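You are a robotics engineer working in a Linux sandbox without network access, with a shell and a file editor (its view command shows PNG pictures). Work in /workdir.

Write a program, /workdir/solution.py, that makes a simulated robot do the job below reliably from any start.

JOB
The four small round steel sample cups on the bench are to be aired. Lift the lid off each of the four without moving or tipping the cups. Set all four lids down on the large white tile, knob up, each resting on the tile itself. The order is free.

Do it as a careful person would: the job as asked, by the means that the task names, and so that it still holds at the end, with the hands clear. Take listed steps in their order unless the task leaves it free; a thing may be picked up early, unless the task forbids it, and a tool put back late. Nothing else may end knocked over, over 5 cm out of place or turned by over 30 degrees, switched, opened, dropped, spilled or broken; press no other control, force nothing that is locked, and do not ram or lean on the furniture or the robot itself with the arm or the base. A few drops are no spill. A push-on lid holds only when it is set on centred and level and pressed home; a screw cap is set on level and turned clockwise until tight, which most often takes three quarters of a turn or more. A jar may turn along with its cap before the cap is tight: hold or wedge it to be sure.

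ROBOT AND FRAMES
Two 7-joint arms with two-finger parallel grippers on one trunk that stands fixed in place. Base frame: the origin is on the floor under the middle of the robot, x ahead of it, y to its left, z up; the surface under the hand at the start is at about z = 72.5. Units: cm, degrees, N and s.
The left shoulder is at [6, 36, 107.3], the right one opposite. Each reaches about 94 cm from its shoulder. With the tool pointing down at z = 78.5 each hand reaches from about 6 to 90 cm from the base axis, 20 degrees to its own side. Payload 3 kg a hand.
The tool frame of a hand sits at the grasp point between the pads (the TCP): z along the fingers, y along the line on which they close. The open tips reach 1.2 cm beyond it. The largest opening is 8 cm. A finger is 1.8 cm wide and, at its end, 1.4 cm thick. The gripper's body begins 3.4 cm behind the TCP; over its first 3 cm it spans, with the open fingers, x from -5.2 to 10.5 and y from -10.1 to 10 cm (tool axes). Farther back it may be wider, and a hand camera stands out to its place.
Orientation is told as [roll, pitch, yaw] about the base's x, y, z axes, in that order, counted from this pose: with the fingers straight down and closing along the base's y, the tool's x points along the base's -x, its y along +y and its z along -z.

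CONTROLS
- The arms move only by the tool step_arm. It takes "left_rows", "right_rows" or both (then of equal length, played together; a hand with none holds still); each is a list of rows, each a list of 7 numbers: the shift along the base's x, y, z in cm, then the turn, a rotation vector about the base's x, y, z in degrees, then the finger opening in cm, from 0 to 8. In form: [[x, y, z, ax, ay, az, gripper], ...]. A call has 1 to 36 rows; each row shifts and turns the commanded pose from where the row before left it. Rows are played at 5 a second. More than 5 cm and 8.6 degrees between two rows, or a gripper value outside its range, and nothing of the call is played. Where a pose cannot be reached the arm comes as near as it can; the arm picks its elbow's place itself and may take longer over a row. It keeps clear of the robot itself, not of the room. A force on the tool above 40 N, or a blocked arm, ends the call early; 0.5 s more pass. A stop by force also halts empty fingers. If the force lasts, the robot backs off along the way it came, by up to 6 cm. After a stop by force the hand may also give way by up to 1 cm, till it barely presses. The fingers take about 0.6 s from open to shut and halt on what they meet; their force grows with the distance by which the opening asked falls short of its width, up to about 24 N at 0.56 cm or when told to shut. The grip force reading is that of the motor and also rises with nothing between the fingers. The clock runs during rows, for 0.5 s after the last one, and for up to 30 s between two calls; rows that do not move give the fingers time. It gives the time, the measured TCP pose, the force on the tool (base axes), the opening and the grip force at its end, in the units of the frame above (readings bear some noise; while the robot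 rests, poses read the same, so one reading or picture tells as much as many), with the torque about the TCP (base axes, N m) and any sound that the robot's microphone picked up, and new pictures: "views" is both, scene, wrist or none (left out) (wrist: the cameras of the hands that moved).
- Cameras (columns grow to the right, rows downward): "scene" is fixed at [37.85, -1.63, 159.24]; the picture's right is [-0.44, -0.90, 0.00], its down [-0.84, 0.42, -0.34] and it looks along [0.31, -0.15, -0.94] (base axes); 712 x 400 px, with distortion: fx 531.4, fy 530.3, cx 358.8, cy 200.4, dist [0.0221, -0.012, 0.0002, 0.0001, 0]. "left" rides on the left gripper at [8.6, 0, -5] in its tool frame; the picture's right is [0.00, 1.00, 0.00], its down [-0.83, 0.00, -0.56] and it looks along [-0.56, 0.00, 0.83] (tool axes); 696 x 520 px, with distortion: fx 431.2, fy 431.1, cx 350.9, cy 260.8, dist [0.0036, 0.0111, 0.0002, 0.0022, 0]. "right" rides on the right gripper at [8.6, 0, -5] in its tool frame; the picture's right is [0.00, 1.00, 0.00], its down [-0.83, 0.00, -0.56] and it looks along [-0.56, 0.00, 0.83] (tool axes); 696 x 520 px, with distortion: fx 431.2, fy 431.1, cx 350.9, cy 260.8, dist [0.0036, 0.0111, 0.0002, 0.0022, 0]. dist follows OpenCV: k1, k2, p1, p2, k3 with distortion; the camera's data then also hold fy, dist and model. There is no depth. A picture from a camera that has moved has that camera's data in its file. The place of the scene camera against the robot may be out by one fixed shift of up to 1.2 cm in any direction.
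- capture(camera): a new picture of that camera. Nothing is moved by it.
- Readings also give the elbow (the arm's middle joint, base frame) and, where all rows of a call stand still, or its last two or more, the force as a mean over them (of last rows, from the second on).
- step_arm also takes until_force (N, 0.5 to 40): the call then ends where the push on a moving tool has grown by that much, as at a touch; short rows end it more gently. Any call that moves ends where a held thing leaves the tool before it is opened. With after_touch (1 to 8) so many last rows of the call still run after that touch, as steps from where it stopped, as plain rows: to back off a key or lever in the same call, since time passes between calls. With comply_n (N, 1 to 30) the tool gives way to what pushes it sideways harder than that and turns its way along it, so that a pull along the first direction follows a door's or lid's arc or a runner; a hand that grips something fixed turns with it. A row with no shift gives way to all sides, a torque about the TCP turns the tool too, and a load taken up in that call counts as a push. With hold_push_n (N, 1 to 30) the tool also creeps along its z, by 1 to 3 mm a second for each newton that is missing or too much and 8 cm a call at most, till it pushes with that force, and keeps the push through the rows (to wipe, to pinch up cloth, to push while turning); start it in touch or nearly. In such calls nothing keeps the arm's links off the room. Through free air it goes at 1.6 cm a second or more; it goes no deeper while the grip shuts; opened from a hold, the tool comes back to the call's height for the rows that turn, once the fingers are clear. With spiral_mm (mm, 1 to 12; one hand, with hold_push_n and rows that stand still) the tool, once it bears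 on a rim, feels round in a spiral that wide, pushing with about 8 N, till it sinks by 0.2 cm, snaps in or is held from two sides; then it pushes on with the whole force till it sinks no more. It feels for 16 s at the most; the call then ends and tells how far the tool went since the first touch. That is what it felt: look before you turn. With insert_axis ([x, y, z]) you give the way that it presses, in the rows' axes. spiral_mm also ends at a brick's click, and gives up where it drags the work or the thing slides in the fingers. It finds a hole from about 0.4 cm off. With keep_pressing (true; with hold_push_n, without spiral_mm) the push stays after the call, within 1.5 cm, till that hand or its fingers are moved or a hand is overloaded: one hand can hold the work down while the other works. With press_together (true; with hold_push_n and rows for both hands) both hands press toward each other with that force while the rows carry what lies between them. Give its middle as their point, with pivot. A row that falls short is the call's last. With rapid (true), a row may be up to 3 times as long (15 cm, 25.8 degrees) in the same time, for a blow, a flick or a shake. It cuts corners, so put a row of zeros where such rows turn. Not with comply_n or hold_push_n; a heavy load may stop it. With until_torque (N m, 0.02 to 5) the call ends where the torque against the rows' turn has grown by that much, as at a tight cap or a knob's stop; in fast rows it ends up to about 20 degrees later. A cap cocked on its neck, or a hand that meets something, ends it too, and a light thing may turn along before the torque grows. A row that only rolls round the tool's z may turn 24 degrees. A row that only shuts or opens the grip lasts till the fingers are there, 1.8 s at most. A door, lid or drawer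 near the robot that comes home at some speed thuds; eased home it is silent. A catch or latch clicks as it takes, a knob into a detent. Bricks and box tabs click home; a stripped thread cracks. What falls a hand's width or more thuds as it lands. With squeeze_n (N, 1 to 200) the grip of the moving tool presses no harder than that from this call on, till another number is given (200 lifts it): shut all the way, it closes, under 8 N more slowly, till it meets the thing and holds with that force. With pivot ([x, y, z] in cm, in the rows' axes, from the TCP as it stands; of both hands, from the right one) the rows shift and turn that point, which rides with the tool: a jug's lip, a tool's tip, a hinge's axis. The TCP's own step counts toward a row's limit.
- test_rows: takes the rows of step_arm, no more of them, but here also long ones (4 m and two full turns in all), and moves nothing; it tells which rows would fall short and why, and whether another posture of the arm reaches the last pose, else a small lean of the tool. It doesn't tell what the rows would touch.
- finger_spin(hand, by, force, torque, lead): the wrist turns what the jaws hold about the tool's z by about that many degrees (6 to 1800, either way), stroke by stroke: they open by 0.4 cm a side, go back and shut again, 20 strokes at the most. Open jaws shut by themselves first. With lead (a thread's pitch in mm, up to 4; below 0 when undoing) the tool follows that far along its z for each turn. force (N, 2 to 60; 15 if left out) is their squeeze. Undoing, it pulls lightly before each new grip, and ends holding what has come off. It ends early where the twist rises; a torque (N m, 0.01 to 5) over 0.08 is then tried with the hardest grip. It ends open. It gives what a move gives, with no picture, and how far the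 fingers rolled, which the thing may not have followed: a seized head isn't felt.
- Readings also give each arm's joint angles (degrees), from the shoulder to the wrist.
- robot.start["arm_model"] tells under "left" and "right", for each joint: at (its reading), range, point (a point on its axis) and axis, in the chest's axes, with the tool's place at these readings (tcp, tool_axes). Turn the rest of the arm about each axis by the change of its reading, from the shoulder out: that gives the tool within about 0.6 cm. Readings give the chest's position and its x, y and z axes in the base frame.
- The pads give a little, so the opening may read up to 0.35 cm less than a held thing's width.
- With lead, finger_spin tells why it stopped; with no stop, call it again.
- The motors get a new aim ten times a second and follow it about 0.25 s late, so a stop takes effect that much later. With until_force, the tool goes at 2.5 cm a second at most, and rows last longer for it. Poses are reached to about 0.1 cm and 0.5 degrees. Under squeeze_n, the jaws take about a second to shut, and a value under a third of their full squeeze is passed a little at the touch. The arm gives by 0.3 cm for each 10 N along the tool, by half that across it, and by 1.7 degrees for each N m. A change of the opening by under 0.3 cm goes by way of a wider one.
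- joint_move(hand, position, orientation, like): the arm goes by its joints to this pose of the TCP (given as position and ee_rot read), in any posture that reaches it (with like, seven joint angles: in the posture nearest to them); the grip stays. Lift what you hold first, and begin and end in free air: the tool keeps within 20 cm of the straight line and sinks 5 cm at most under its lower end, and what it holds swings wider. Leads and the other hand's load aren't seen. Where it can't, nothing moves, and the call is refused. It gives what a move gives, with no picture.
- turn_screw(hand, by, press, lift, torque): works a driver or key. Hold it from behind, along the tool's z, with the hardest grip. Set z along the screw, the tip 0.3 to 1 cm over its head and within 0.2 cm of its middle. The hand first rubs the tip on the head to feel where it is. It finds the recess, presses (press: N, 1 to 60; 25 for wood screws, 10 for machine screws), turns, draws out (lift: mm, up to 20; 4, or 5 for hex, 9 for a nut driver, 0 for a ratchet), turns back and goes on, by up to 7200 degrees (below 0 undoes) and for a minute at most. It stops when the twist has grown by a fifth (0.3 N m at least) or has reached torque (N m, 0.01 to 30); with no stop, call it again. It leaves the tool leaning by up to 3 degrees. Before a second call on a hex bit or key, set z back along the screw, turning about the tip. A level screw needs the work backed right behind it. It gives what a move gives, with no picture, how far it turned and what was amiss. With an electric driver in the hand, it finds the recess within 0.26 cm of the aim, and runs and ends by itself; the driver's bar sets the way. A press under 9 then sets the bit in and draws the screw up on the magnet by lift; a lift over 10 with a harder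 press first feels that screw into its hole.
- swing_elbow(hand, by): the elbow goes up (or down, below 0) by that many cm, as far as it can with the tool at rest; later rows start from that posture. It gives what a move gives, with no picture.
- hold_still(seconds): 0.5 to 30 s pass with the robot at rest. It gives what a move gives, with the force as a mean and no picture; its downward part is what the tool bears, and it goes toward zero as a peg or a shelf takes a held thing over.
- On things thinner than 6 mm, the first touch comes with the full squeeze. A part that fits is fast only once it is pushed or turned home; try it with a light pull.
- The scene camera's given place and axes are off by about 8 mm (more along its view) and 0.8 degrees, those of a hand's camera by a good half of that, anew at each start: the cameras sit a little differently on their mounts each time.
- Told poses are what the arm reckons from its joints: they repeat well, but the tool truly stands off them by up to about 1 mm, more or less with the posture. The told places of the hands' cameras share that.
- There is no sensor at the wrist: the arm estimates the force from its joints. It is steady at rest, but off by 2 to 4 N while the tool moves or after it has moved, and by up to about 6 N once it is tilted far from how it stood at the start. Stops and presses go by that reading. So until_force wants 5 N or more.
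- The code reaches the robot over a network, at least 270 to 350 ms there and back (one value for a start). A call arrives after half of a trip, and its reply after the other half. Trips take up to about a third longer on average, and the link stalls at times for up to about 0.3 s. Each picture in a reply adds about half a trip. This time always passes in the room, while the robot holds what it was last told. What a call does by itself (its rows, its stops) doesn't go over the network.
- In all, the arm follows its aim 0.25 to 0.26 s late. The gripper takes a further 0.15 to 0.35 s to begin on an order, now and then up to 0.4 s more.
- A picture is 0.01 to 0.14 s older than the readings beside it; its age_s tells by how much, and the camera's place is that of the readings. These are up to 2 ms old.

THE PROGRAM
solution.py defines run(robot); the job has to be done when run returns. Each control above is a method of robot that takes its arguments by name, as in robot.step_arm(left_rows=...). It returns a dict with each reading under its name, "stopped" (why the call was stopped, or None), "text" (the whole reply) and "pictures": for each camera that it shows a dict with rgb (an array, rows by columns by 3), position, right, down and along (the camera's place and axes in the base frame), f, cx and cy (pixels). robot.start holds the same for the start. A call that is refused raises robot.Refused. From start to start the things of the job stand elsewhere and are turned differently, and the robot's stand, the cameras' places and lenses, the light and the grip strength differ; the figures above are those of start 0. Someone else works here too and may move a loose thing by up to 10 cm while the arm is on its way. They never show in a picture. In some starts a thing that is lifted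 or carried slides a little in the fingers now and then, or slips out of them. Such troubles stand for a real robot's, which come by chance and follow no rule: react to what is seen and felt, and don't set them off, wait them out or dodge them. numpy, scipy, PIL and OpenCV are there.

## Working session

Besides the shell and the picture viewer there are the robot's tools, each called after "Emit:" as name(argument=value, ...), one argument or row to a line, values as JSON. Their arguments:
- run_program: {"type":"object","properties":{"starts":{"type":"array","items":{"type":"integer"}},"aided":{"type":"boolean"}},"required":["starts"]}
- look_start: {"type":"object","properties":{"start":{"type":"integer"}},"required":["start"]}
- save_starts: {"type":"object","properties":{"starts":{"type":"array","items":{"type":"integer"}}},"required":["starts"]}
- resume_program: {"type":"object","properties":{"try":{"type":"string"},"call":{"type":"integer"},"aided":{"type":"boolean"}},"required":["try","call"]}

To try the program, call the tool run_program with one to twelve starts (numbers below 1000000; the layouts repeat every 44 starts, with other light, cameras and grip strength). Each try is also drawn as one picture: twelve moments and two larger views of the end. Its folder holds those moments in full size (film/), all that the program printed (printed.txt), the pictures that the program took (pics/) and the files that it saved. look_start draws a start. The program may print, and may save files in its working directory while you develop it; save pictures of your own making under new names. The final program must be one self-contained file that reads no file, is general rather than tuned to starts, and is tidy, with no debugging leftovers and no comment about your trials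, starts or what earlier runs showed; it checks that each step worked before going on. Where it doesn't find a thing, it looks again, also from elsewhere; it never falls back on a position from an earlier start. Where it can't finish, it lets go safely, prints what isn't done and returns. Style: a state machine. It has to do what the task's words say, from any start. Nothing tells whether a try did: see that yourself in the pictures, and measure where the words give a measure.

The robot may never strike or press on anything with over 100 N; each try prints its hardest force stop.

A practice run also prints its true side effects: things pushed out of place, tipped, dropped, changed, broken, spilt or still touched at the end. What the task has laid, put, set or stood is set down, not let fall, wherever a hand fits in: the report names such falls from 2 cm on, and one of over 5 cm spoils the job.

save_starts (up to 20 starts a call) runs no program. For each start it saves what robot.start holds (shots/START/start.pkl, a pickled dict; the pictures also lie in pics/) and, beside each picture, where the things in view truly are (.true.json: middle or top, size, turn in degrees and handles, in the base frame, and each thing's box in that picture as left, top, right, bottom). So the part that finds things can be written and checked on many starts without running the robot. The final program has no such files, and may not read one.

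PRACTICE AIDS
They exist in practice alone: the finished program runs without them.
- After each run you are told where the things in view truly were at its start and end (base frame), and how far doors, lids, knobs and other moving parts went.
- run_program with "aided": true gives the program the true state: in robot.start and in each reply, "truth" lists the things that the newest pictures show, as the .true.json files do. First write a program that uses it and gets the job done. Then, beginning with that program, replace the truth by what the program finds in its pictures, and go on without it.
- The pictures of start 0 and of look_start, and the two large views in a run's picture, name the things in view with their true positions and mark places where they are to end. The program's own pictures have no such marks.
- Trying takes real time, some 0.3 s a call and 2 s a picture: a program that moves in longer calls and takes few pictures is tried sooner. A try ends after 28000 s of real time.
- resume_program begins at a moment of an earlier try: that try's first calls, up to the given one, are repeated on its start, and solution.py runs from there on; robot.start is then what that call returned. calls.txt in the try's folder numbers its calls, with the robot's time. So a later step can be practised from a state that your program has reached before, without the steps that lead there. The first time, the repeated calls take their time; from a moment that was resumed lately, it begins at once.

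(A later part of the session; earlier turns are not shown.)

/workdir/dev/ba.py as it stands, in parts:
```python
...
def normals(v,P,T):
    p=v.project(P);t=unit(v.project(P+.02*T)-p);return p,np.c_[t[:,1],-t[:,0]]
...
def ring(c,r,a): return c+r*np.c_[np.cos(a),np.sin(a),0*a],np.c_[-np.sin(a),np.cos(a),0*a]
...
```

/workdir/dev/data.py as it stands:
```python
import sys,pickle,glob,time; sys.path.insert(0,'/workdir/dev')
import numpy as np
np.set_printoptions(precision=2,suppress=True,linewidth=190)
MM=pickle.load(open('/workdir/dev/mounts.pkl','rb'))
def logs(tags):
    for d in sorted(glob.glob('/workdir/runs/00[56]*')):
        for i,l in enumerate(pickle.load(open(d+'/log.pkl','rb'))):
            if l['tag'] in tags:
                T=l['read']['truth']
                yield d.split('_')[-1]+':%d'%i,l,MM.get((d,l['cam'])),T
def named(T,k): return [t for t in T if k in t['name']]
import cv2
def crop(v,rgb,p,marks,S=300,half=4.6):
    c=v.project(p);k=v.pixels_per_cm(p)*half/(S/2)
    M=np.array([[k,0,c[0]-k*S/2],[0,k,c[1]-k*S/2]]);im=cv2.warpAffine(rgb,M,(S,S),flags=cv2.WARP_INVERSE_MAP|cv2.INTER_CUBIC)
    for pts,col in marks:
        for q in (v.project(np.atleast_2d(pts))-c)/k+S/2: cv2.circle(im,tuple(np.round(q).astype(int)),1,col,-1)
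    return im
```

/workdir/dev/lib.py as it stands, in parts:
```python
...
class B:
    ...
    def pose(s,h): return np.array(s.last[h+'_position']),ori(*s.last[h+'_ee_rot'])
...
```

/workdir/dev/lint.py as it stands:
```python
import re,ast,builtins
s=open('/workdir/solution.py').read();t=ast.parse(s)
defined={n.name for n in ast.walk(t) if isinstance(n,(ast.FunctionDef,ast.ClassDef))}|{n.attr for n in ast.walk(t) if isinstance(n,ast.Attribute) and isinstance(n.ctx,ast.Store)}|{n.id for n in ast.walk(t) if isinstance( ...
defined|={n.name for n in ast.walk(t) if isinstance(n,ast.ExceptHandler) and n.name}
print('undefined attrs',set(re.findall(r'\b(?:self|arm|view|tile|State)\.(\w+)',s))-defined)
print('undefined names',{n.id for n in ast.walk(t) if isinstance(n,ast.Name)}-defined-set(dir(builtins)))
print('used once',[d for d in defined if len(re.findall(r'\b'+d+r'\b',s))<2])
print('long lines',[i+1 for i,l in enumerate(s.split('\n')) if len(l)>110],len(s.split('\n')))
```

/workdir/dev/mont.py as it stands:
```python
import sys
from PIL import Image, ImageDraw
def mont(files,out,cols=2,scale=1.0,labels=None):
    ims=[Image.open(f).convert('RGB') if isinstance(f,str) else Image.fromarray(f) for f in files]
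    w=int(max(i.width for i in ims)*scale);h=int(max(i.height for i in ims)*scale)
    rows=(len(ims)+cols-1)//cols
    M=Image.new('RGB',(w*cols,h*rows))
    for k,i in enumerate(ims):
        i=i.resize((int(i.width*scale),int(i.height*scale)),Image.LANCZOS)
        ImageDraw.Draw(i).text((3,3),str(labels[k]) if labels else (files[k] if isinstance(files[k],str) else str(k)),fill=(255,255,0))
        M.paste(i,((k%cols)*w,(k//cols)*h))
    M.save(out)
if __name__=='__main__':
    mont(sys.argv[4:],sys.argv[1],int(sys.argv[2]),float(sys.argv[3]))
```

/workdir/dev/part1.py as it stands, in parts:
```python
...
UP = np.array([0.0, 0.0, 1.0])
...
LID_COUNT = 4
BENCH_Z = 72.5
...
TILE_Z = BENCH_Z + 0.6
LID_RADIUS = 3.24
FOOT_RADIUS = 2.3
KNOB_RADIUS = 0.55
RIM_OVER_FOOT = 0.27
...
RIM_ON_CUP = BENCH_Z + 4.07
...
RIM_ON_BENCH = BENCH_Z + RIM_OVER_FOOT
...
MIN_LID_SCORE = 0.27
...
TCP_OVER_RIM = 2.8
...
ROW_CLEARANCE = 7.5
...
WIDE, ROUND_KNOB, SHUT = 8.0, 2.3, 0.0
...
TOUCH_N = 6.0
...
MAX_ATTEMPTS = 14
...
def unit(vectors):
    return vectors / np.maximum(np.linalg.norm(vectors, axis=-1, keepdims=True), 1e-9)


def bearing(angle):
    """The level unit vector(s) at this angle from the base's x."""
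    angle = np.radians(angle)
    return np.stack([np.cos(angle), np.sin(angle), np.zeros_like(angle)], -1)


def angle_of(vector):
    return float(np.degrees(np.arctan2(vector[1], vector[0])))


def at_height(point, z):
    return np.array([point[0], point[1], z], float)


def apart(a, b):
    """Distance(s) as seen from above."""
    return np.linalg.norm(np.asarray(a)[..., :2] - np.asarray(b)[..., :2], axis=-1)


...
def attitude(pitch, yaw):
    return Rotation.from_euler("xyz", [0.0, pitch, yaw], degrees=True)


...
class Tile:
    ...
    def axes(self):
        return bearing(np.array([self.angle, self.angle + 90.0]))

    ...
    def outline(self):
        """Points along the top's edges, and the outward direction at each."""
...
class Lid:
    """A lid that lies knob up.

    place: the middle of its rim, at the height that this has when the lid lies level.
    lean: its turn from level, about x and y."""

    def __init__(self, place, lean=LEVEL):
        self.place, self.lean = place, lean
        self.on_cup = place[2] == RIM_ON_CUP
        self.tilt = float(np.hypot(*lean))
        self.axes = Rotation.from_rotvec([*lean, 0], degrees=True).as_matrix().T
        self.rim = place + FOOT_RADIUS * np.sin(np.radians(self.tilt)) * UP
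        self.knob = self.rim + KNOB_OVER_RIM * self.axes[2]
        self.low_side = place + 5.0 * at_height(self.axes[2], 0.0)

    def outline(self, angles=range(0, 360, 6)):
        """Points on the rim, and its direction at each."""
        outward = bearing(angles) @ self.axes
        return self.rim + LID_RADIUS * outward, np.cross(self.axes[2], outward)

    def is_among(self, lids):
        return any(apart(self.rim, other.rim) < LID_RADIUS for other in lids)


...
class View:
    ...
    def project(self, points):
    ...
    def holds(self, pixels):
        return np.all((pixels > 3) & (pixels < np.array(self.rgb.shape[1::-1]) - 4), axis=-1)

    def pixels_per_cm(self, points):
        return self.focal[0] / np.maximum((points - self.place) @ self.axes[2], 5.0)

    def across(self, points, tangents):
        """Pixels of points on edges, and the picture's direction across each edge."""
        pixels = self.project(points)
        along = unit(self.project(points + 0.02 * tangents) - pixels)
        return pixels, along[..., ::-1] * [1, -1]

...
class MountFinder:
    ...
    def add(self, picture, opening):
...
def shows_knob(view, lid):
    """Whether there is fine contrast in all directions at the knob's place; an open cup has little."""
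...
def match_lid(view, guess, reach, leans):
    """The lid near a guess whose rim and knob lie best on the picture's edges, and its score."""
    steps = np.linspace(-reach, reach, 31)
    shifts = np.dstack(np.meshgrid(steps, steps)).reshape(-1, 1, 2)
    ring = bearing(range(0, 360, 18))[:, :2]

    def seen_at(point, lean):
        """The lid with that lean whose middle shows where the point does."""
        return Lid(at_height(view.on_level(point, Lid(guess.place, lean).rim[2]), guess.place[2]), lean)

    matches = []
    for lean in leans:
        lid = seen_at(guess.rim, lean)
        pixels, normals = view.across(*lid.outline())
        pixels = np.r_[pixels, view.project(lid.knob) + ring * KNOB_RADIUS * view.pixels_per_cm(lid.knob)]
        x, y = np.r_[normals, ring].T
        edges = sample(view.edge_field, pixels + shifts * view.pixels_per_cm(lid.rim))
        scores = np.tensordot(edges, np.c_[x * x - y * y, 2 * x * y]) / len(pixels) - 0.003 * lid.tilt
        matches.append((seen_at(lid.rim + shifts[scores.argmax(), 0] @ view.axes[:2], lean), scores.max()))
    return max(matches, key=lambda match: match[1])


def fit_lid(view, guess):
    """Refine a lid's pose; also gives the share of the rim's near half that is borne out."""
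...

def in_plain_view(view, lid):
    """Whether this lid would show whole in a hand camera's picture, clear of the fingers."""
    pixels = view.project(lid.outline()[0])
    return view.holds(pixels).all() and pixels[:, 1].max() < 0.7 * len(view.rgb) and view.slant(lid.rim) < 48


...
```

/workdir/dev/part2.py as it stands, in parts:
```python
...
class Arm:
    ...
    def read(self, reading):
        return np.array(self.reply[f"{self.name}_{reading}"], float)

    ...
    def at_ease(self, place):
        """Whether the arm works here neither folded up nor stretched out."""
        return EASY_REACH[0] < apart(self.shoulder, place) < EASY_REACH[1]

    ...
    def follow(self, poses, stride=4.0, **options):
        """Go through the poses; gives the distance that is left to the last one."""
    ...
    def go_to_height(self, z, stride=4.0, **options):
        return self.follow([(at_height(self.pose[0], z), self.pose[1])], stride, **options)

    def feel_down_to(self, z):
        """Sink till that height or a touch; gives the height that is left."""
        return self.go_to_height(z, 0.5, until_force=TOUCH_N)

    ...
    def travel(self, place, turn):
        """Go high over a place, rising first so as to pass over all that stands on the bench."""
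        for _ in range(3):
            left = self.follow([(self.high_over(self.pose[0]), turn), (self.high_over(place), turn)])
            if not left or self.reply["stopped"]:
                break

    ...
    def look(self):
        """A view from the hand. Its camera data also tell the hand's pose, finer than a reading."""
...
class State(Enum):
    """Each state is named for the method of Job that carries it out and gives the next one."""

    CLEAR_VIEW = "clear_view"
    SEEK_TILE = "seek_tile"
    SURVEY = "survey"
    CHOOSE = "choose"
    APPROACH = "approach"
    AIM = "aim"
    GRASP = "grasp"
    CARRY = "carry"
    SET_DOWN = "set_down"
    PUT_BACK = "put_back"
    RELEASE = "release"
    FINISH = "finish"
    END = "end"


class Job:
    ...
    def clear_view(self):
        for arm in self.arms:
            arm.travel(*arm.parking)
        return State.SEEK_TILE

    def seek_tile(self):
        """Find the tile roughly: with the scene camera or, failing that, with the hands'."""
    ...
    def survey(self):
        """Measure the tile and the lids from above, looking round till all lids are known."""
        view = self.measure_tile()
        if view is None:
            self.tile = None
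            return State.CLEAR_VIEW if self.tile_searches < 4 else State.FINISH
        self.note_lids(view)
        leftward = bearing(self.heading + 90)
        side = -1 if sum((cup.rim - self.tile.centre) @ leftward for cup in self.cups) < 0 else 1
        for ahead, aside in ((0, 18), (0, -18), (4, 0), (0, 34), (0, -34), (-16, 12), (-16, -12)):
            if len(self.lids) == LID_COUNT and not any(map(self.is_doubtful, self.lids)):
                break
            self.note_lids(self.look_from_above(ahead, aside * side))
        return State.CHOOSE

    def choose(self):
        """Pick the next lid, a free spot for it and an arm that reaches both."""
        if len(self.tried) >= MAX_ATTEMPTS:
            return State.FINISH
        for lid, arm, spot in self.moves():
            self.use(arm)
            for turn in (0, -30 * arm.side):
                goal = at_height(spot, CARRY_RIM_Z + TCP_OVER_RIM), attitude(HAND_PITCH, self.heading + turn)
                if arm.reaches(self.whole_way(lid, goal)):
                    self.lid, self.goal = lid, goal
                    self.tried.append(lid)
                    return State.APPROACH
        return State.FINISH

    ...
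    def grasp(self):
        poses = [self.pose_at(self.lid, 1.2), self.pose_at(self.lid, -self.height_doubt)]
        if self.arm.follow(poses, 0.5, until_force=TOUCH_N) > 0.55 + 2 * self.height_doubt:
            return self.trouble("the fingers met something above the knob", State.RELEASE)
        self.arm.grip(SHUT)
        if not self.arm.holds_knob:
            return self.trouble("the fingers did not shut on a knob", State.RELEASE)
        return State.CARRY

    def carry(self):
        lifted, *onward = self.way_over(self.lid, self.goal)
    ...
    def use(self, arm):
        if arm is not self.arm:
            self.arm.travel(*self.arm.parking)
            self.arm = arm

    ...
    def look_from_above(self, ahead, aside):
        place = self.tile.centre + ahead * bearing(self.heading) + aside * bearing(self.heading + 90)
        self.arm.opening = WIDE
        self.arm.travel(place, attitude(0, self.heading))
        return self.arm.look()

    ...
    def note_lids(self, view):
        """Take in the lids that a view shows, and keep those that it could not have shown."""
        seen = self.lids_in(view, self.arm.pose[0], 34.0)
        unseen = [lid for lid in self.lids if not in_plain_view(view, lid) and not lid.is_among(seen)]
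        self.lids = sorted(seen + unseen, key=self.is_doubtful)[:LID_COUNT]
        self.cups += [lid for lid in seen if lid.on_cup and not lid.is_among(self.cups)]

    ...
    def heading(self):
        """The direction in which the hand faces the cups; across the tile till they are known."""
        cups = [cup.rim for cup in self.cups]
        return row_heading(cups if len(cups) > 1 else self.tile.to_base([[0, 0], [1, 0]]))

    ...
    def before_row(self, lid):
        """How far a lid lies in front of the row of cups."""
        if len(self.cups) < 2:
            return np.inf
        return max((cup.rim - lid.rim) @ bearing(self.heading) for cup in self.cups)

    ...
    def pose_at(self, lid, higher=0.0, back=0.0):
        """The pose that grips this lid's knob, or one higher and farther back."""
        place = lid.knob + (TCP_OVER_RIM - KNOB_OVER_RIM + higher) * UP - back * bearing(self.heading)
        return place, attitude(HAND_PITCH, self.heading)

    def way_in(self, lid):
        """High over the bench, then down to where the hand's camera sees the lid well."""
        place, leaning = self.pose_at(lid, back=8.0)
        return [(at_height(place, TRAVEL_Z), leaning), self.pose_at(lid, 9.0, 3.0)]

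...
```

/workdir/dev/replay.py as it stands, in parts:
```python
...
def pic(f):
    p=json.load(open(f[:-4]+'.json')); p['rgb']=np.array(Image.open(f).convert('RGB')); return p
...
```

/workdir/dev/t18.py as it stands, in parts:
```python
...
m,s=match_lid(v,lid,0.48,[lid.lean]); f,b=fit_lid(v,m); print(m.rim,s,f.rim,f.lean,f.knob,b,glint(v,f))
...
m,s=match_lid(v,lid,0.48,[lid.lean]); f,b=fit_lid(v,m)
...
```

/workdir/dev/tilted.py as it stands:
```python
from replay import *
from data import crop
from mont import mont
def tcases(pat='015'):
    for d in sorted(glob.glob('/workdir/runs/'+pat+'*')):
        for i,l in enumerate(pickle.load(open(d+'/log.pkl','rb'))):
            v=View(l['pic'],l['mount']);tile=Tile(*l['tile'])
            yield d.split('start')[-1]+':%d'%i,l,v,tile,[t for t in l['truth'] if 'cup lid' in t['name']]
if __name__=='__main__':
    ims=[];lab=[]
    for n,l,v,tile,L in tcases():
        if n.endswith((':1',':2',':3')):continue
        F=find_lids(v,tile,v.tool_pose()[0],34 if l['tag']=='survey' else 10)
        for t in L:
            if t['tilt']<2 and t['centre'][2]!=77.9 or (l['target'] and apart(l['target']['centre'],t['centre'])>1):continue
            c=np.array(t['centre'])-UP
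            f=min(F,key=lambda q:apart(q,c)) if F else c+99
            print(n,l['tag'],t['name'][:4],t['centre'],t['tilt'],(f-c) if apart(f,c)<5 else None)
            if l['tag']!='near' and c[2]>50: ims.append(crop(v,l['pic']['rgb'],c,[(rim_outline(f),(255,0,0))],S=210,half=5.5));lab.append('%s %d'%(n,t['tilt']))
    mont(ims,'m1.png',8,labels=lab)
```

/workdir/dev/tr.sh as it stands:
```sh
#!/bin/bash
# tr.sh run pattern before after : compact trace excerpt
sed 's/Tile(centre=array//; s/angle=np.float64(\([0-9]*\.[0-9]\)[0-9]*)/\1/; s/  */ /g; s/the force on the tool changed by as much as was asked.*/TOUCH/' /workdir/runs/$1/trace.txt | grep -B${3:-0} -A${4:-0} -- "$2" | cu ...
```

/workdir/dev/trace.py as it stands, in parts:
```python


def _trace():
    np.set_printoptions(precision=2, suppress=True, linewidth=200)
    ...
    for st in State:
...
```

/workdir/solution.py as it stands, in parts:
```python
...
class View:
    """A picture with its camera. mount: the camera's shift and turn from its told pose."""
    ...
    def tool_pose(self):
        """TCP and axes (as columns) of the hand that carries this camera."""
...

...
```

```bash
cd /workdir && cat > dev/sub.py <<'EOF'
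def sub(p,pairs):
    s=open(p).read()
    for a,b in pairs:
        assert s.count(a)==1,(s.count(a),a)
        s=s.replace(a,b)
    open(p,'w').write(s)
EOF
python - <<'EOF'
import sys; sys.path.insert(0,'dev')
from sub import sub
sub('dev/part1.py',[
('''    """A lid that lies knob up.

    place: the middle of its rim, at the height that this has when the lid lies level.
''','''    """A lid as it lies.

    place: the middle of its rim, at the height that this has when the lid lies level, knob up.
'''),
('''        self.rim = place + FOOT_RADIUS * np.sin(np.radians(self.tilt)) * UP
''','''        sine = np.sin(np.radians(self.tilt))
        self.rim = place + max(FOOT_RADIUS * sine, LID_RADIUS * sine - RIM_OVER_FOOT) * UP
'''),
('''    def is_among(self, lids):
''','''    def inner_outline(self, eye):
        """The same for the knob or, to an eye that sees the underside, for the foot ring."""
        outward = bearing(range(0, 360, 18))
        sight = unit(self.knob - eye)
        if sight @ self.axes[2] > 0:
            outward = outward @ self.axes
            return self.rim - RIM_OVER_FOOT * self.axes[2] + FOOT_RADIUS * outward, np.cross(self.axes[2], outward)
        outward = unit(np.cross(sight, outward))
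        return self.knob + KNOB_RADIUS * outward, np.cross(sight, outward)

    def is_among(self, lids):
'''),
('''    ring = bearing(range(0, 360, 18))[:, :2]
''',''),
('''        pixels, normals = view.across(*lid.outline())
        pixels = np.r_[pixels, view.project(lid.knob) + ring * KNOB_RADIUS * view.pixels_per_cm(lid.knob)]
        x, y = np.r_[normals, ring].T
''','''        pixels, normals = view.across(*np.hstack([lid.outline(), lid.inner_outline(view.place)]))
        x, y = normals.T
'''),
])
EOF
cat > dev/t21.py <<'EOF'
from tilted import *
import time
from multiprocessing import Pool
def leans(tilts,azs): return [t*bearing(a+90)[:2] for t in tilts for a in azs]
def search(v,tile,cups,heading):
    out=[]
    for c in cups:
        out.append(match_lid(v,Lid(at_height(c-3.8*bearing(heading),RIM_ON_BENCH),(60,0)),2.4,leans(range(40,81,8),heading+np.arange(120,241,10))))
    mid=np.mean(cups,0)
    for back in (7,11,15,19):
        for aside in range(-24,25,4):
            g=Lid(at_height(mid-back*bearing(heading)+aside*bearing(heading+90),RIM_ON_BENCH),(143,0))
            if v.holds(v.project(g.rim)): out.append(match_lid(v,g,2.1,leans([143],range(0,360,12))))
    kept=[]
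    for l,s in sorted(out,key=lambda e:-e[1]):
        if v.holds(v.project(l.outline()[0])).all() and all(apart(l.rim,k.rim)>4 for k,_ in kept): kept.append((l,s))
    return kept[:6]
C=[c for c in tcases('019') if c[1]['tag']=='survey']
def job(i):
    n,l,v,tile,L=C[i];t0=time.time();r=search(v,tile,l['cups'],l['heading']);return r,time.time()-t0
if __name__=='__main__':
    with Pool(4) as P: R=P.map(job,range(len(C)))
    TP=[];FP=[];MISS=[]
    for (n,l,v,tile,L),(r,dt) in zip(C,R):
        hit=set()
        for lid,s in r:
            c=lid.rim+0.97*lid.axes[2]; t=min(L,key=lambda t:np.linalg.norm(c-t['centre'])) if L else None
            e=np.linalg.norm(c-t['centre']) if t else 99
            if e<1.2 and abs(t['tilt']-lid.tilt)<20: TP.append((round(s,2),t['tilt'],round(e,1)));hit.add(tuple(t['centre']))
            elif not(e<5 and t['tilt']<30): FP.append((round(s,2),int(lid.tilt),round(e,1),t and t['tilt'],n))
        MISS+=[(n,t['tilt']) for t in L if t['tilt']>30 and tuple(t['centre']) not in hit and in_plain_view(v,Lid(np.array(t['centre'])))]
    f=lambda A:[tuple(float(x) if isinstance(x,np.floating) else x for x in a) for a in A]
    print(np.mean([d for _,d in R]),len(TP),f(sorted(TP)[::3]));print(f(sorted(FP,reverse=True)[:25]));print(MISS)
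EOF
cd dev && OMP_NUM_THREADS=1 python t21.py
```

```text
5.7887134022182885 64 [(-0.09, 141, 0.1), (0.02, 143, 0.2), (0.04, 143, 0.6), (0.05, 143, 0.5), (0.06, 153, 0.3), (0.07, 153, 0.5), (0.1, 143, 0.3), (0.11, 143, 0.2), (0.15, 75, 0.6), (0.18, 142, 0.1), (0.2, 153, 0.4), (0.27, 73, 0.2), (0.28, 142, 0.3), (0.34, 143, 0.3), (0.36, 142, 0.2), (0.38, 143, 0.3), (0.41, 64, 0.8), (0.46, 143, 0.2), (0.48, 143, 0.2), (0.5, 40, 0.2), (0.52, 40, 0.2), (0.58, 40, 0.5)]
[(0.33, 40, 0.9, 62, '7:7'), (0.31, 40, 0.5, 62, '7:9'), (0.3, 48, 0.2, 73, '0:8'), (0.26, 48, 0.5, 75, '2:7'), (0.24, 48, 0.5, 75, '2:3'), (0.24, 40, 11.0, 141, '7:5'), (0.24, 40, 9.0, 142, '0:3'), (0.23, 48, 3.7, 75, '2:1'), (0.23, 48, 0.6, 75, '2:5'), (0.23, 48, 0.3, 73, '0:8'), (0.22, 48, 8.6, 143, '17:7'), (0.22, 48, 7.8, 0, '34:5'), (0.22, 48, 0.3, 76, '34:8'), (0.22, 40, 10.9, 141, '7:7'), (0.22, 40, 7.2, 0, '34:1'), (0.21, 48, 10.1, 0, '2:7'), (0.21, 40, 10.9, 141, '7:3'), (0.21, 40, 9.1, 143, '17:1'), (0.21, 40, 8.8, 143, '17:3'), (0.21, 40, 7.4, 0, '34:5'), (0.2, 48, 10.3, 143, '34:7'), (0.2, 48, 8.1, 0, '2:5'), (0.2, 48, 6.9, 0, '34:7'), (0.2, 48, 6.6, 0, '5:7'), (0.2, 40, 11.9, 143, '34:7')]
[('0:8', 73), ('0:8', 73), ('17:5', 143), ('17:7', 143), ('17:8', 143), ('2:1', 75), ('2:3', 75), ('2:5', 75), ('2:7', 75), ('2:9', 75), ('34:8', 143), ('34:8', 76), ('7:7', 62), ('7:9', 62)]
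```

```bash
cd /workdir && sed -i 's/ - 0.003 \* lid.tilt$/ - 0.003 * min(lid.tilt, 30)/' dev/part1.py && cd dev && OMP_NUM_THREADS=1 python t21.py
```

```text
6.019856684737736 70 [(0.2, 75, 0.6), (0.26, 76, 0.2), (0.27, 143, 0.3), (0.3, 73, 0.2), (0.34, 143, 0.3), (0.36, 153, 0.4), (0.38, 73, 0.3), (0.38, 143, 0.3), (0.39, 141, 0.3), (0.4, 143, 0.3), (0.4, 153, 0.5), (0.42, 143, 0.3), (0.45, 143, 0.2), (0.48, 64, 0.4), (0.51, 64, 0.8), (0.52, 141, 0.2), (0.53, 142, 0.3), (0.55, 40, 0.2), (0.56, 64, 0.5), (0.61, 142, 0.6), (0.67, 143, 0.3), (0.69, 143, 0.3), (0.76, 143, 0.2), (0.82, 143, 0.2)]
[(0.64, 142, 2.0, 43, '7:7'), (0.61, 143, 2.0, 43, '7:5'), (0.58, 143, 2.1, 43, '7:9'), (0.58, 143, 2.0, 43, '7:8'), (0.32, 48, 0.5, 75, '2:7'), (0.3, 48, 0.5, 75, '2:3'), (0.28, 56, 10.0, 0, '2:7'), (0.28, 56, 7.1, 0, '34:5'), (0.28, 48, 7.8, 0, '34:5'), (0.28, 48, 3.7, 75, '2:1'), (0.28, 48, 0.6, 75, '2:5'), (0.27, 48, 8.6, 143, '17:7'), (0.27, 48, 6.9, 0, '34:1'), (0.27, 40, 11.0, 141, '7:5'), (0.27, 40, 9.0, 142, '0:3'), (0.26, 64, 10.7, 143, '34:7'), (0.26, 56, 9.0, 143, '17:1'), (0.26, 48, 6.9, 0, '34:7'), (0.25, 143, 10.3, 0, '7:3'), (0.25, 143, 10.2, 0, '7:1'), (0.25, 143, 9.1, 0, '5:7'), (0.25, 142, 8.8, 62, '7:8'), (0.25, 56, 8.0, 0, '2:5'), (0.25, 48, 8.6, 143, '17:3'), (0.25, 48, 7.9, 0, '17:5')]
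[('2:1', 75), ('2:3', 75), ('2:5', 75), ('2:7', 75), ('7:5', 43), ('7:7', 43), ('7:8', 43), ('7:9', 43)]
```

```bash
cd /workdir && tail -2 runs/019_start17/calls.txt && cat > dev/x2.py <<'EOF'


def leans_of(tilts,azs): return [t*bearing(a+90)[:2] for t in tilts for a in azs]
def run(robot):
    for n in ("left","right"): robot.start["pictures"][n]=robot.capture(camera=n)["pictures"][n]
    j=Job(robot); j.tile=Tile(np.array([58.8,-6.8,TILE_Z]),87.)
    j.cups=[Lid(np.array([x,y,RIM_ON_CUP])) for x,y in ((75.8,22.8),(75.9,15.8),(76.4,2.1),(76.5,-11.3))]
    j.arm=a=j.arms[1]
    def truth(p):
        T=[t for t in robot.capture(camera=a.name)["truth"] if "cup lid" in t["name"]]
        t=min(T,key=lambda t:apart(t["centre"],p)); return t["centre"],t["tilt"]
    for p in ((69.0,3.2),(67.9,-14.9),(65.6,23.5),(65.9,17.7)):
        j.use(j.arms[p[1]>0]); a=j.arm
        g=Lid(at_height(p,RIM_ON_BENCH),(143,0)); a.opening=WIDE
        over=(g.rim+13*UP-1*bearing(j.heading),attitude(-10,j.heading))
        a.travel(over[0]-5*bearing(j.heading),over[1]); a.look(); a.follow([over]); v=a.look()
        lid,s=match_lid(v,g,2.1,leans_of([143],range(0,360,10))); lid,b=fit_lid(v,lid)
        d=unit(at_height(lid.axes[2],0)); print("before",truth(p),"az",round(angle_of(d)),"s %.2f b %.2f"%(s,b),np.round(lid.rim+.97*lid.axes[2],1))
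        lean=20*d-max(20*d@bearing(j.heading),0)*bearing(j.heading)
        yaw=(angle_of(d)-j.heading+45)%90-45
        turn=Rotation.from_rotvec(np.cross(UP,lean),degrees=True)*attitude(0,j.heading+np.clip(yaw,-20,20))
        hinge=at_height(lid.rim-2.59*d,BENCH_Z); up=turn.apply(UP)
        half=0.9*abs(turn.apply([1,0,0])@d)+1.4*abs(turn.apply([0,1,0])@d)
        def at(ang,r,extra=0): return hinge+r*(np.cos(np.radians(ang))*d+np.sin(np.radians(ang))*UP)+(half+extra)*d-0.8*up,turn
        a.opening=SHUT
        s0=at(37,6.48,0.6)
        l1=a.follow([(s0[0]+4*up,turn)],2.0); l2=a.follow([s0],0.5,until_force=TOUCH_N)
        l3=a.follow([at(ang,6.48,-0.2-0.015*(ang-37)) for ang in range(37,128,10)],0.5,until_force=TOUCH_N)
        a.go_to_height(a.pose[0][2]+3); a.opening=WIDE; a.follow([over])
        print("  after",truth(p-3*d[:2]),l1,l2,l3)
EOF
cat dev/part1.py dev/part2.py dev/x2.py > solution.py && python dev/lint.py
```

```text
77 129.6 s capture
78 130.2 s capture
undefined attrs set()
undefined names set()
used once []
long lines [178, 433, 946, 952] 959
```

Emit:
resume_program(
  try="019_start17",
  call=78,
  aided=true,
)

```text
start 17: the program ran to its end; ended at 233 s after 48 calls; force stops 0; side effects: cup lid was dropped, not set down; cup lid was dropped, not set down; picture: runs/021_start17/film.png
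truly, at the start (base frame, cm): domed cup lid middle [75.8, 22.8, 77.6], turned -90.0 degrees; large white tile middle [58.8, -6.8, 72.8], turned 87.0 degrees; domed cup lid middle [75.9, 15.8, 77.6], turned -67.0 degrees; domed cup lid middle [76.4, 2.1, 77.6], turned -21.0 degrees; flat cup lid middle [76.5, -11.3, 77.6], turned 25.0 degrees; steel sample cup middle [75.8, 22.8, 74.6], turned -90.0 degrees; amber rubber tube middle [69.8, 37.1, 72.9]; bath temperature dial middle [79.5, 11.5, 81.3], turned to 0.0 degrees (shut 0.0, open 260.0); steel sample cup middle [75.9, 15.8, 74.6], turned -67.0 degrees; pipette plunger middle [77.8, 31.5, 73.8], slid to -0.0 (shut 0.0, open 1.2); narrow steel ring middle [89.8, 18.2, 95.0], turned -89.0 degrees; wide steel ring middle [89.8, 18.2, 95.0], turned -89.0 degrees; knobbed hole cap middle [89.8, 18.2, 95.6], turned -89.0 degrees; bath mains switch middle [79.9, -1.4, 81.3], turned to 0.0 degrees (shut 0.0, open 90.0); steel sample cup middle [76.5, -11.3, 74.6], turned 25.0 degrees; knobbed hole cap middle [90.2, -4.5, 95.6], turned -89.0 degrees
truly, at the end (base frame, cm): domed cup lid middle [62.3, 22.9, 73.8], turned -68.0 degrees; large white tile middle [58.7, -6.8, 72.8], turned 88.0 degrees; domed cup lid middle [65.7, 14.8, 73.8], turned -171.0 degrees; domed cup lid middle [62.7, 7.0, 74.1], turned -74.0 degrees; flat cup lid middle [67.4, -17.4, 73.8], turned -81.0 degrees; bath temperature dial middle [79.5, 11.5, 81.3], turned to 0.0 degrees (shut 0.0, open 260.0); steel sample cup middle [75.9, 15.8, 74.6], turned -67.0 degrees; steel sample cup middle [75.8, 22.8, 74.6], turned -90.0 degrees; pipette plunger middle [77.8, 31.5, 73.8], slid to -0.0 (shut 0.0, open 1.2); steel sample cup middle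 [76.7, 2.1, 74.6], turned -24.0 degrees; amber rubber tube middle [69.8, 37.1, 72.9]; bath mains switch middle [79.9, -1.4, 81.3], turned to 0.0 degrees (shut 0.0, open 90.0); narrow steel ring middle [89.8, 18.2, 95.0], turned -89.0 degrees; wide steel ring middle [89.8, 18.2, 95.0], turned -89.0 degrees; knobbed hole cap middle [89.8, 18.2, 95.6], turned -89.0 degrees; narrow steel ring middle [90.0, 6.8, 95.0], turned -89.0 degrees
truly, parts that move: bath temperature dial turns from 0 (shut) to 260 (open) degrees: 0 at the start, 0 to 0 on the way, 0 at the end; pipette plunger slides from 0 (shut) to 12 (open) mm: -0 at the start, -0 to -0 on the way, -0 at the end; bath mains switch turns from 0 (shut) to 90 (open) degrees: 0 at the start, 0 to 0 on the way, 0 at the end; vial box lid turns from 0 (shut) to 160 (open) degrees: -0 at the start, -0 to -0 on the way, -0 at the end; hot plate dial turns from 0 (shut) to 270 (open) degrees: 0 at the start, 0 to 0 on the way, 0 at the end
before ([69.0, 3.2, 73.8], 143) az -29 s 0.68 b 1.00 [69.1  3.3 73.7]
  after ([62.7, 6.8, 74.1], 11) 0.0 0.0 0.0
before ([67.9, -14.9, 73.8], 143) az 70 s 0.33 b 0.93 [ 67.8 -14.7  73.7]
  after ([67.4, -17.4, 73.8], 141) 0.0 0.0 0.0
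before ([65.6, 23.5, 73.8], 142) az 9 s 0.50 b 0.71 [65.7 23.6 73.6]
  after ([62.3, 22.9, 73.8], 141) 0.0 0.0 0.0
before ([65.9, 17.7, 73.8], 143) az 85 s 0.39 b 0.84 [66.1 17.8 73.6]
  after ([65.7, 14.8, 73.8], 141) 0.0 0.0 0.0
```

```bash
cd /workdir && for r in 013_start84 014_start83 014_start86; do grep -E "^(LIFT|CARRY_RIM_Z|TCP_OVER_RIM) =" runs/$r/solution.py | tr '\n' ';'; echo; dev/tr.sh $r "carry => RELEASE" 2 0 75; grep -A9 "carry => RELEASE" runs/$r/trace.txt | grep -m1 "^survey" | sed 's/.*angle=[^ ]* //' | cut -c1-200; done; python - <<'EOF'
import sys; sys.path.insert(0,'/workdir/dev')
from replay import *
from mont import mont
ims=[];lab=[]
for run in ('013_start84','014_start122','014_start50','014_start51','017_start0'):
    for f in sorted(glob.glob(f'/workdir/runs/{run}/pics/*t.png')):
        p=pic(f);z=View(p).tool_pose()[0][2]
        if 79.7<z<80.5: ims.append(cv2.resize(p['rgb'][130:430,200:500],(200,200)));lab.append(run+' '+os.path.basename(f)[:3])
mont(ims[:24],'/tmp/m.png',6,labels=lab)
EOF
```

```text
TCP_OVER_RIM = 2.65;LIFT = 1.5;CARRY_RIM_Z = RIM_ON_CUP + 0.8;
play right 31.9 [ 81.5 -16.3 80.71] [ 0.3 -20.1 1. ] 1.04 [ 0.3 0. -0.7] [ 
play right 34.5 [ 70.28 -22.09 80.59] [ 0.2 -20.1 1. ] 0.0 [-0.5 -1.4 -1. ]
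carry => RELEASE right ([ 60.23, -26.53, 73.1 ]), 91.7) [[80.97, -3.02, 76.
[[72.76, -17.02, 72.77], [80.97, -3.02, 76.57], [80.48, 10.61, 76.57], [80.41, 17.52, 76.57]] [ 81.45 -16.3   76.57]
TCP_OVER_RIM = 2.65;LIFT = 1.5;CARRY_RIM_Z = RIM_ON_CUP + 0.8;
play right 60.6 [56.42 2.17 80.82] [ -0.1 -19.9 1.3] 1.04 [-0.8 -0.1 -0.4] 
play right 64.3 [35.83 -5.71 80.07] [ 0.4 -19.5 1.3] 0.0 [0. 0.2 0.5] [ 65.
carry => RELEASE right ([37.09, -3.96, 73.1 ]), 85.4) [[56.59, 15.99, 76.57
[[36.74, -5.19, 73.37], [56.6, 15.91, 76.57], [39.37, -12.74, 73.37], [56.46, 22.77, 76.57]] [56.38  2.19 76.57]
TCP_OVER_RIM = 2.65;LIFT = 1.5;CARRY_RIM_Z = RIM_ON_CUP + 0.8;
play left 158.4 [70.77 17.72 80.67] [ 0.1 -20.2 1.8] 1.05 [ 0.8 -0.1 -1.5] 
play left 161.6 [59.58 5.83 80.41] [ 0.1 -20.2 1.7] 0.0 [ 0.8 -0.1 0. ] [ 3
carry => RELEASE left ([ 52.75, -16.52, 73.1 ]), 117.9) [[59.17, -22.55, 73
[[52.99, -12.92, 73.37], [46.26, -10.16, 73.37], [58.72, -22.57, 73.37], [59.41, 11.3, 76.57]] [70.9  17.59 76.57]
```

View /tmp/m.png

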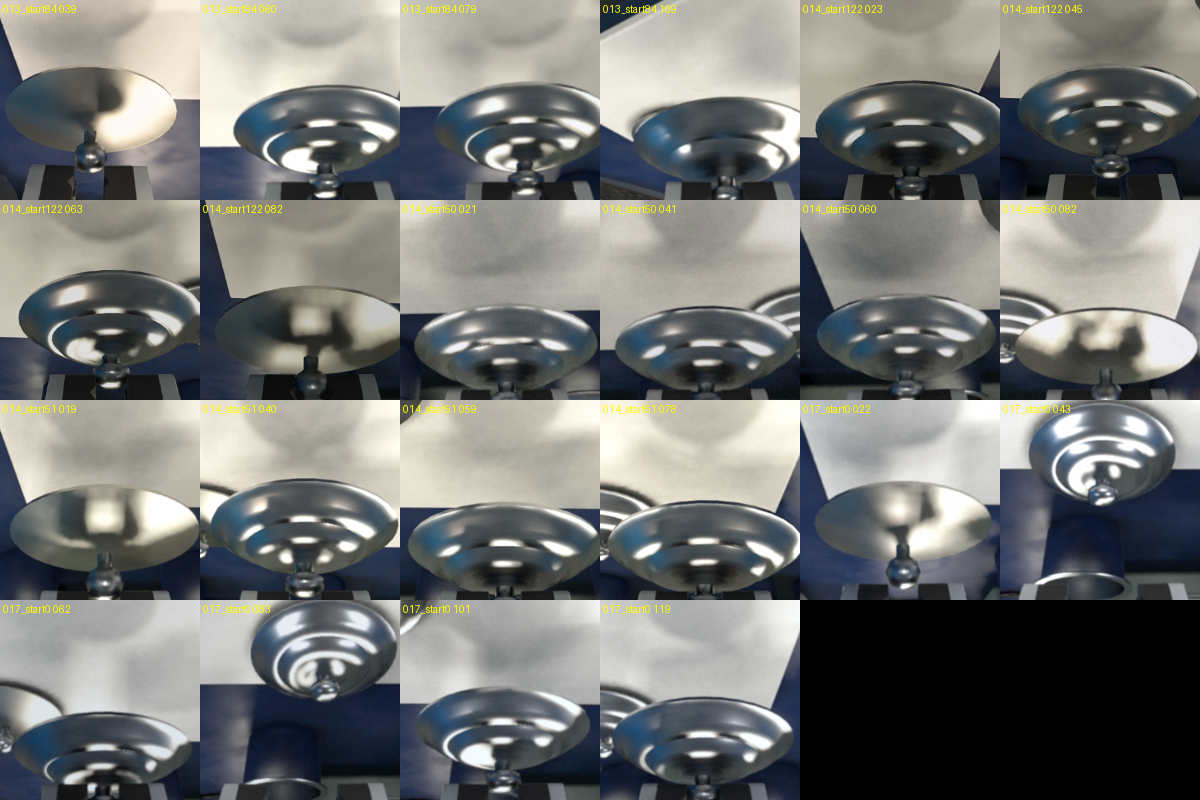

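```bash
cd /workdir && cp dev/part1_v3.py dev/part1.py && python - <<'EOF'
import sys; sys.path.insert(0,'dev')
from sub import sub
sub('dev/part1.py',[
('''    """A lid that lies knob up.

''','''    """A lid as it lies, knob side up.

'''),
('''        self.rim = place + FOOT_RADIUS * np.sin(np.radians(self.tilt)) * UP
''','''        sine = np.sin(np.radians(self.tilt))
        self.rim = place + max(FOOT_RADIUS * sine, LID_RADIUS * sine - RIM_OVER_FOOT) * UP
'''),
('''        self.tilt = float(np.hypot(*lean))
''','''        self.tilt = float(np.hypot(*lean))
        self.on_edge = self.tilt > 35
'''),
(" - 0.003 * lid.tilt\n","\n"),
("@ view.axes[:2], lean), scores.max()))\n","@ view.axes[:2], lean),\n                        scores.max() - 0.003 * min(lid.tilt, 30)))\n"),
('''def in_plain_view(view, lid):
''','''def lean_on(cup, heading, tilt=60):
    """A lid that stands on its edge and leans on a cup, with its back to that heading."""
    return Lid(at_height(cup, RIM_ON_BENCH) - 3.8 * bearing(heading), tilt * bearing(heading - 90)[:2])


def find_leaning_lid(view, cup, heading):
    """The lid that leans on the near side of this cup; None if there is none."""
    leans = [lean_on(cup, heading + aside, tilt).lean
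             for aside in range(-60, 61, 6) for tilt in range(40, 81, 5)]
    match, score = match_lid(view, lean_on(cup, heading), 2.4, leans)
    lid = fit_lid(view, match)[0]
    return lid if score > MIN_LID_SCORE and shows_knob(view, lid) else None


def in_plain_view(view, lid):
'''),
])
sub('dev/part2.py',[
('''    CHOOSE = "choose"
''','''    SEEK_AT_CUP = "seek_at_cup"
    CHOOSE = "choose"
'''),
('''    CARRY = "carry"
''','''    LAY_FLAT = "lay_flat"
    CARRY = "carry"
'''),
('''            self.note_lids(self.look_from_above(ahead, aside * side))
        return State.CHOOSE
''','''            self.note_lids(self.look_from_above(ahead, aside * side))
        lost = self.lid and len(self.lids) < LID_COUNT
        return State.SEEK_AT_CUP if lost and self.cups and len(self.tried) < MAX_ATTEMPTS else State.CHOOSE

    def seek_at_cup(self):
        """A lid that slipped on leaving its cup may lean on it, which shows only from close by."""
        cup = min((cup.rim for cup in self.cups), key=lambda cup: apart(cup, self.lid.rim))
        self.arm.opening = ROUND_KNOB
        self.arm.follow(self.way_in(lean_on(cup, self.heading)))
        self.lid = find_leaning_lid(self.arm.look(), cup, self.heading)
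        if self.lid is None:
            self.arm.travel(*self.arm.pose)
            return State.CHOOSE
        self.tried.append(self.lid)
        return State.AIM
'''),
('''        return State.CARRY

''','''        return State.LAY_FLAT if self.lid.on_edge else State.CARRY

    def lay_flat(self):
        """Draw a leaning lid off its cup, tip it back and stand it down, so that it sinks knob up."""
        clear = self.pose_at(self.lid, 1.0, ROW_CLEARANCE - self.before_row(self.lid))[0]
        way = [self.pose_at(self.lid, 1.0), (clear, attitude(0, self.heading))]
        self.arm.follow(way, 0.5, until_force=TOUCH_N)
        self.arm.feel_down_to(RIM_ON_BENCH + TCP_OVER_RIM)
        return State.RELEASE

'''),
('''        place = lid.knob + (TCP_OVER_RIM''','''        back += 0.6 * lid.on_edge
        place = lid.knob + (TCP_OVER_RIM'''),
])
EOF
cat > dev/t22.py <<'EOF'
from tilted import *
import part1
for n,l,v,tile,L in tcases('019'):
    if l['tag']!='aim':continue
    h=l['heading'];cup=min(l['cups'],key=lambda c:apart(c,v.tool_pose()[0]+7*bearing(h)))
    t=[t for t in L if apart(t['centre'],cup)<6.2 and 30<t['tilt']<90]
    leans = [lean_on(cup, h + aside, tilt).lean for aside in range(-60, 61, 6) for tilt in range(40, 81, 5)]
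    m,s=match_lid(v,lean_on(cup,h),2.4,leans);f,b=fit_lid(v,m)
    print(n,t and t[0]['tilt'],'s %.2f b %.2f k %d tilt %d'%(s,b,shows_knob(v,f),f.tilt),t and f.rim+.97*f.axes[2]-t[0]['centre'],bool(find_leaning_lid(v,cup,h)))
EOF
cd dev && python t22.py
```

```text
0:0 40 s 0.32 b 0.13 k 1 tilt 51 [-0.76 -0.04  0.44] True
0:2 [] s 0.14 b 0.02 k 0 tilt 82 [] False
0:4 73 s 0.33 b 0.13 k 1 tilt 65 [-0.27  0.09  0.15] True
0:6 73 s 0.34 b 0.24 k 1 tilt 71 [-0.33  0.02  0.18] True
17:0 [] s 0.16 b 0.09 k 0 tilt 40 [] False
17:2 [] s 0.17 b 0.02 k 0 tilt 74 [] False
17:4 [] s 0.15 b 0.18 k 0 tilt 41 [] False
17:6 [] s 0.19 b 0.16 k 1 tilt 57 [] False
2:0 75 s 0.25 b 0.40 k 1 tilt 75 [-0.55 -0.14  0.18] False
2:2 64 s 0.45 b 0.69 k 1 tilt 66 [-0.52 -0.15  0.16] True
2:4 [] s 0.13 b 0.04 k 0 tilt 78 [] False
2:6 [] s 0.14 b 0.18 k 1 tilt 41 [] False
34:0 [] s 0.16 b 0.11 k 0 tilt 39 [] False
34:2 76 s 0.23 b 0.27 k 1 tilt 76 [-0.25 -0.01  0.18] False
34:4 [] s 0.14 b 0.07 k 0 tilt 73 [] False
34:6 [] s 0.19 b 0.09 k 0 tilt 39 [] False
5:0 [] s 0.13 b 0.02 k 0 tilt 74 [] False
5:2 [] s 0.17 b 0.09 k 0 tilt 41 [] False
5:4 [] s 0.12 b 0.09 k 0 tilt 75 [] False
5:6 [] s 0.15 b 0.18 k 1 tilt 66 [] False
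7:0 [] s 0.22 b 0.36 k 1 tilt 60 [] False
7:2 [] s 0.16 b 0.13 k 1 tilt 43 [] False
7:4 43 s 0.46 b 0.49 k 1 tilt 53 [-0.11  0.17  0.38] True
7:6 62 s 0.44 b 0.67 k 1 tilt 62 [-0.3   0.1   0.02] True
```

```bash
cd /workdir && python - <<'EOF'
import sys; sys.path.insert(0,'dev')
from sub import sub
sub('dev/part1.py',[
('''    match, score = match_lid(view, lean_on(cup, heading), 2.4, leans)
''','''    rough = match_lid(view, lean_on(cup, heading), 2.4, leans)[0]
    match, score = match_lid(view, rough, 0.8, leans)
''')])
sub('dev/t22.py',[("f,b=fit_lid(v,m)\n","m,s=match_lid(v,m,0.8,leans);f,b=fit_lid(v,m)\n    if t or s>.25: ims.append(crop(v,l['pic']['rgb'],f.rim,[(f.outline()[0],(255,0,0)),(f.knob,(255,0,0))],S=260,half=5))\n"),("import part1\n","ims=[]\n")])
open('dev/t22.py','a').write("mont(ims,'/tmp/m.png',5)\n")
EOF
cd dev && python t22.py | sort -k2,2 | cut -c1-80
```

```text
0:0 40 s 0.59 b 0.73 k 1 tilt 39 [-0.12  0.08  0.11] True
7:4 43 s 0.67 b 1.00 k 1 tilt 41 [-0.12  0.07  0.08] True
7:6 62 s 0.52 b 0.67 k 1 tilt 62 [-0.31  0.09  0.03] True
2:2 64 s 0.52 b 0.67 k 1 tilt 66 [-0.52 -0.15  0.16] True
0:4 73 s 0.35 b 0.13 k 1 tilt 65 [-0.27  0.12  0.15] True
0:6 73 s 0.40 b 0.11 k 1 tilt 65 [-0.27  0.06  0.15] True
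2:0 75 s 0.31 b 0.76 k 1 tilt 76 [-0.49 -0.16  0.18] True
34:2 76 s 0.30 b 0.64 k 1 tilt 76 [-0.22 -0.1   0.18] True
0:2 [] s 0.18 b 0.04 k 0 tilt 49 [] False
17:0 [] s 0.23 b 0.11 k 0 tilt 50 [] False
17:2 [] s 0.23 b 0.16 k 0 tilt 55 [] False
17:4 [] s 0.19 b 0.20 k 0 tilt 49 [] False
17:6 [] s 0.23 b 0.22 k 0 tilt 51 [] False
2:4 [] s 0.17 b 0.09 k 1 tilt 55 [] False
2:6 [] s 0.20 b 0.27 k 1 tilt 50 [] False
34:0 [] s 0.21 b 0.11 k 1 tilt 52 [] False
34:4 [] s 0.18 b 0.31 k 1 tilt 48 [] False
34:6 [] s 0.23 b 0.16 k 0 tilt 49 [] False
5:0 [] s 0.16 b 0.20 k 0 tilt 50 [] False
5:2 [] s 0.19 b 0.04 k 0 tilt 82 [] False
5:4 [] s 0.16 b 0.09 k 0 tilt 55 [] False
5:6 [] s 0.17 b 0.36 k 1 tilt 48 [] False
7:0 [] s 0.18 b 0.44 k 1 tilt 51 [] False
7:2 [] s 0.22 b 0.11 k 0 tilt 49 [] False
```

View /tmp/m.png

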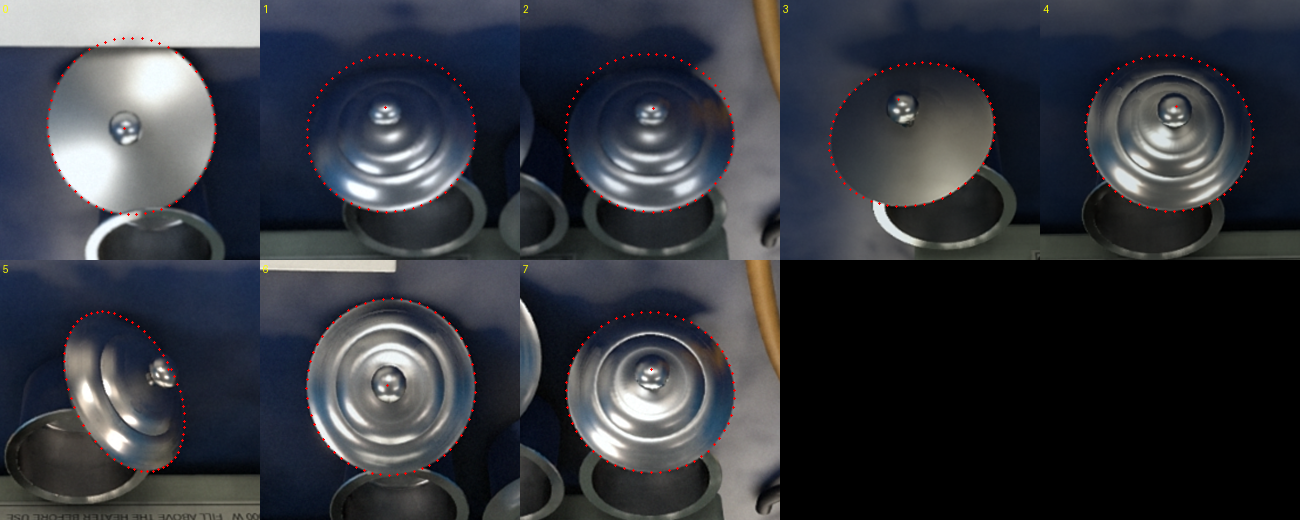

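```bash
cd /workdir && python - <<'EOF'
import sys; sys.path.insert(0,'dev')
from sub import sub
sub('dev/part2.py',[
('''        self.tried.append(self.lid)
        return State.AIM
''','''        self.tried.append(self.lid)
        return State.GRASP
'''),("back += 0.6 * lid.on_edge","back += 0.3 * lid.on_edge")])
EOF
cat > dev/x3.py <<'EOF'


def run(robot):
    T=robot.capture(camera="scene")["truth"]+robot.start["truth"]
    tile=[t for t in T if "white tile" in t["name"]][0]["centre"]
    first={57:(70.8,7.8),50:(65.8,12.8),49:(65.8,12.8),36:(50.8,17.8)}.get(round(tile[0]))
    cups=np.array(first)+np.array([[0,0],[.1,-7],[.6,-20.7],[.7,-34.1]]) if first else [(66.7,41.4),(51.6,55.6),(56.6,50.7),(76.2,32.0)]
    for n in ("left","right"): robot.start["pictures"][n]=robot.capture(camera=n)["pictures"][n]
    j=Job(robot); j.cups=[Lid(at_height(c,RIM_ON_CUP)) for c in cups]
    j.clear_view(); j.seek_tile(); j.survey()
    for cup in j.cups[:4 if first else 1]:
        j.use(min(j.arms,key=lambda a:not a.at_ease(cup.rim))); j.look_from_above(-5,0)
        j.lid=cup; st=State.SEEK_AT_CUP; way=[]
        while st not in (State.SURVEY,State.CHOOSE): st=getattr(j,st.value)(); way.append(st.name)
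        j.arm.follow([j.pose_at(cup,9,9)])
        print(way,[(np.round(np.array(t["centre"])-at_height(cup.rim,0),1).tolist(),t["tilt"]) for t in robot.capture(camera=j.arm.name)["truth"] if "cup" in t["name"] and apart(t["centre"],cup.rim-5*bearing(j.heading))<6])
    j.lid=None; j.run()
EOF
cat dev/part1.py dev/part2.py > solution.py && python dev/lint.py && cat dev/trace.py dev/x3.py >> solution.py && python dev/lint.py | head -2; tail -qn1 runs/019_start{0,2,7,34}/calls.txt
```

```text
undefined attrs set()
undefined names set()
used once []
long lines [] 962
undefined attrs set()
undefined names set()
77 122.0 s capture
77 122.2 s capture
75 117.6 s capture
79 126.9 s capture
```

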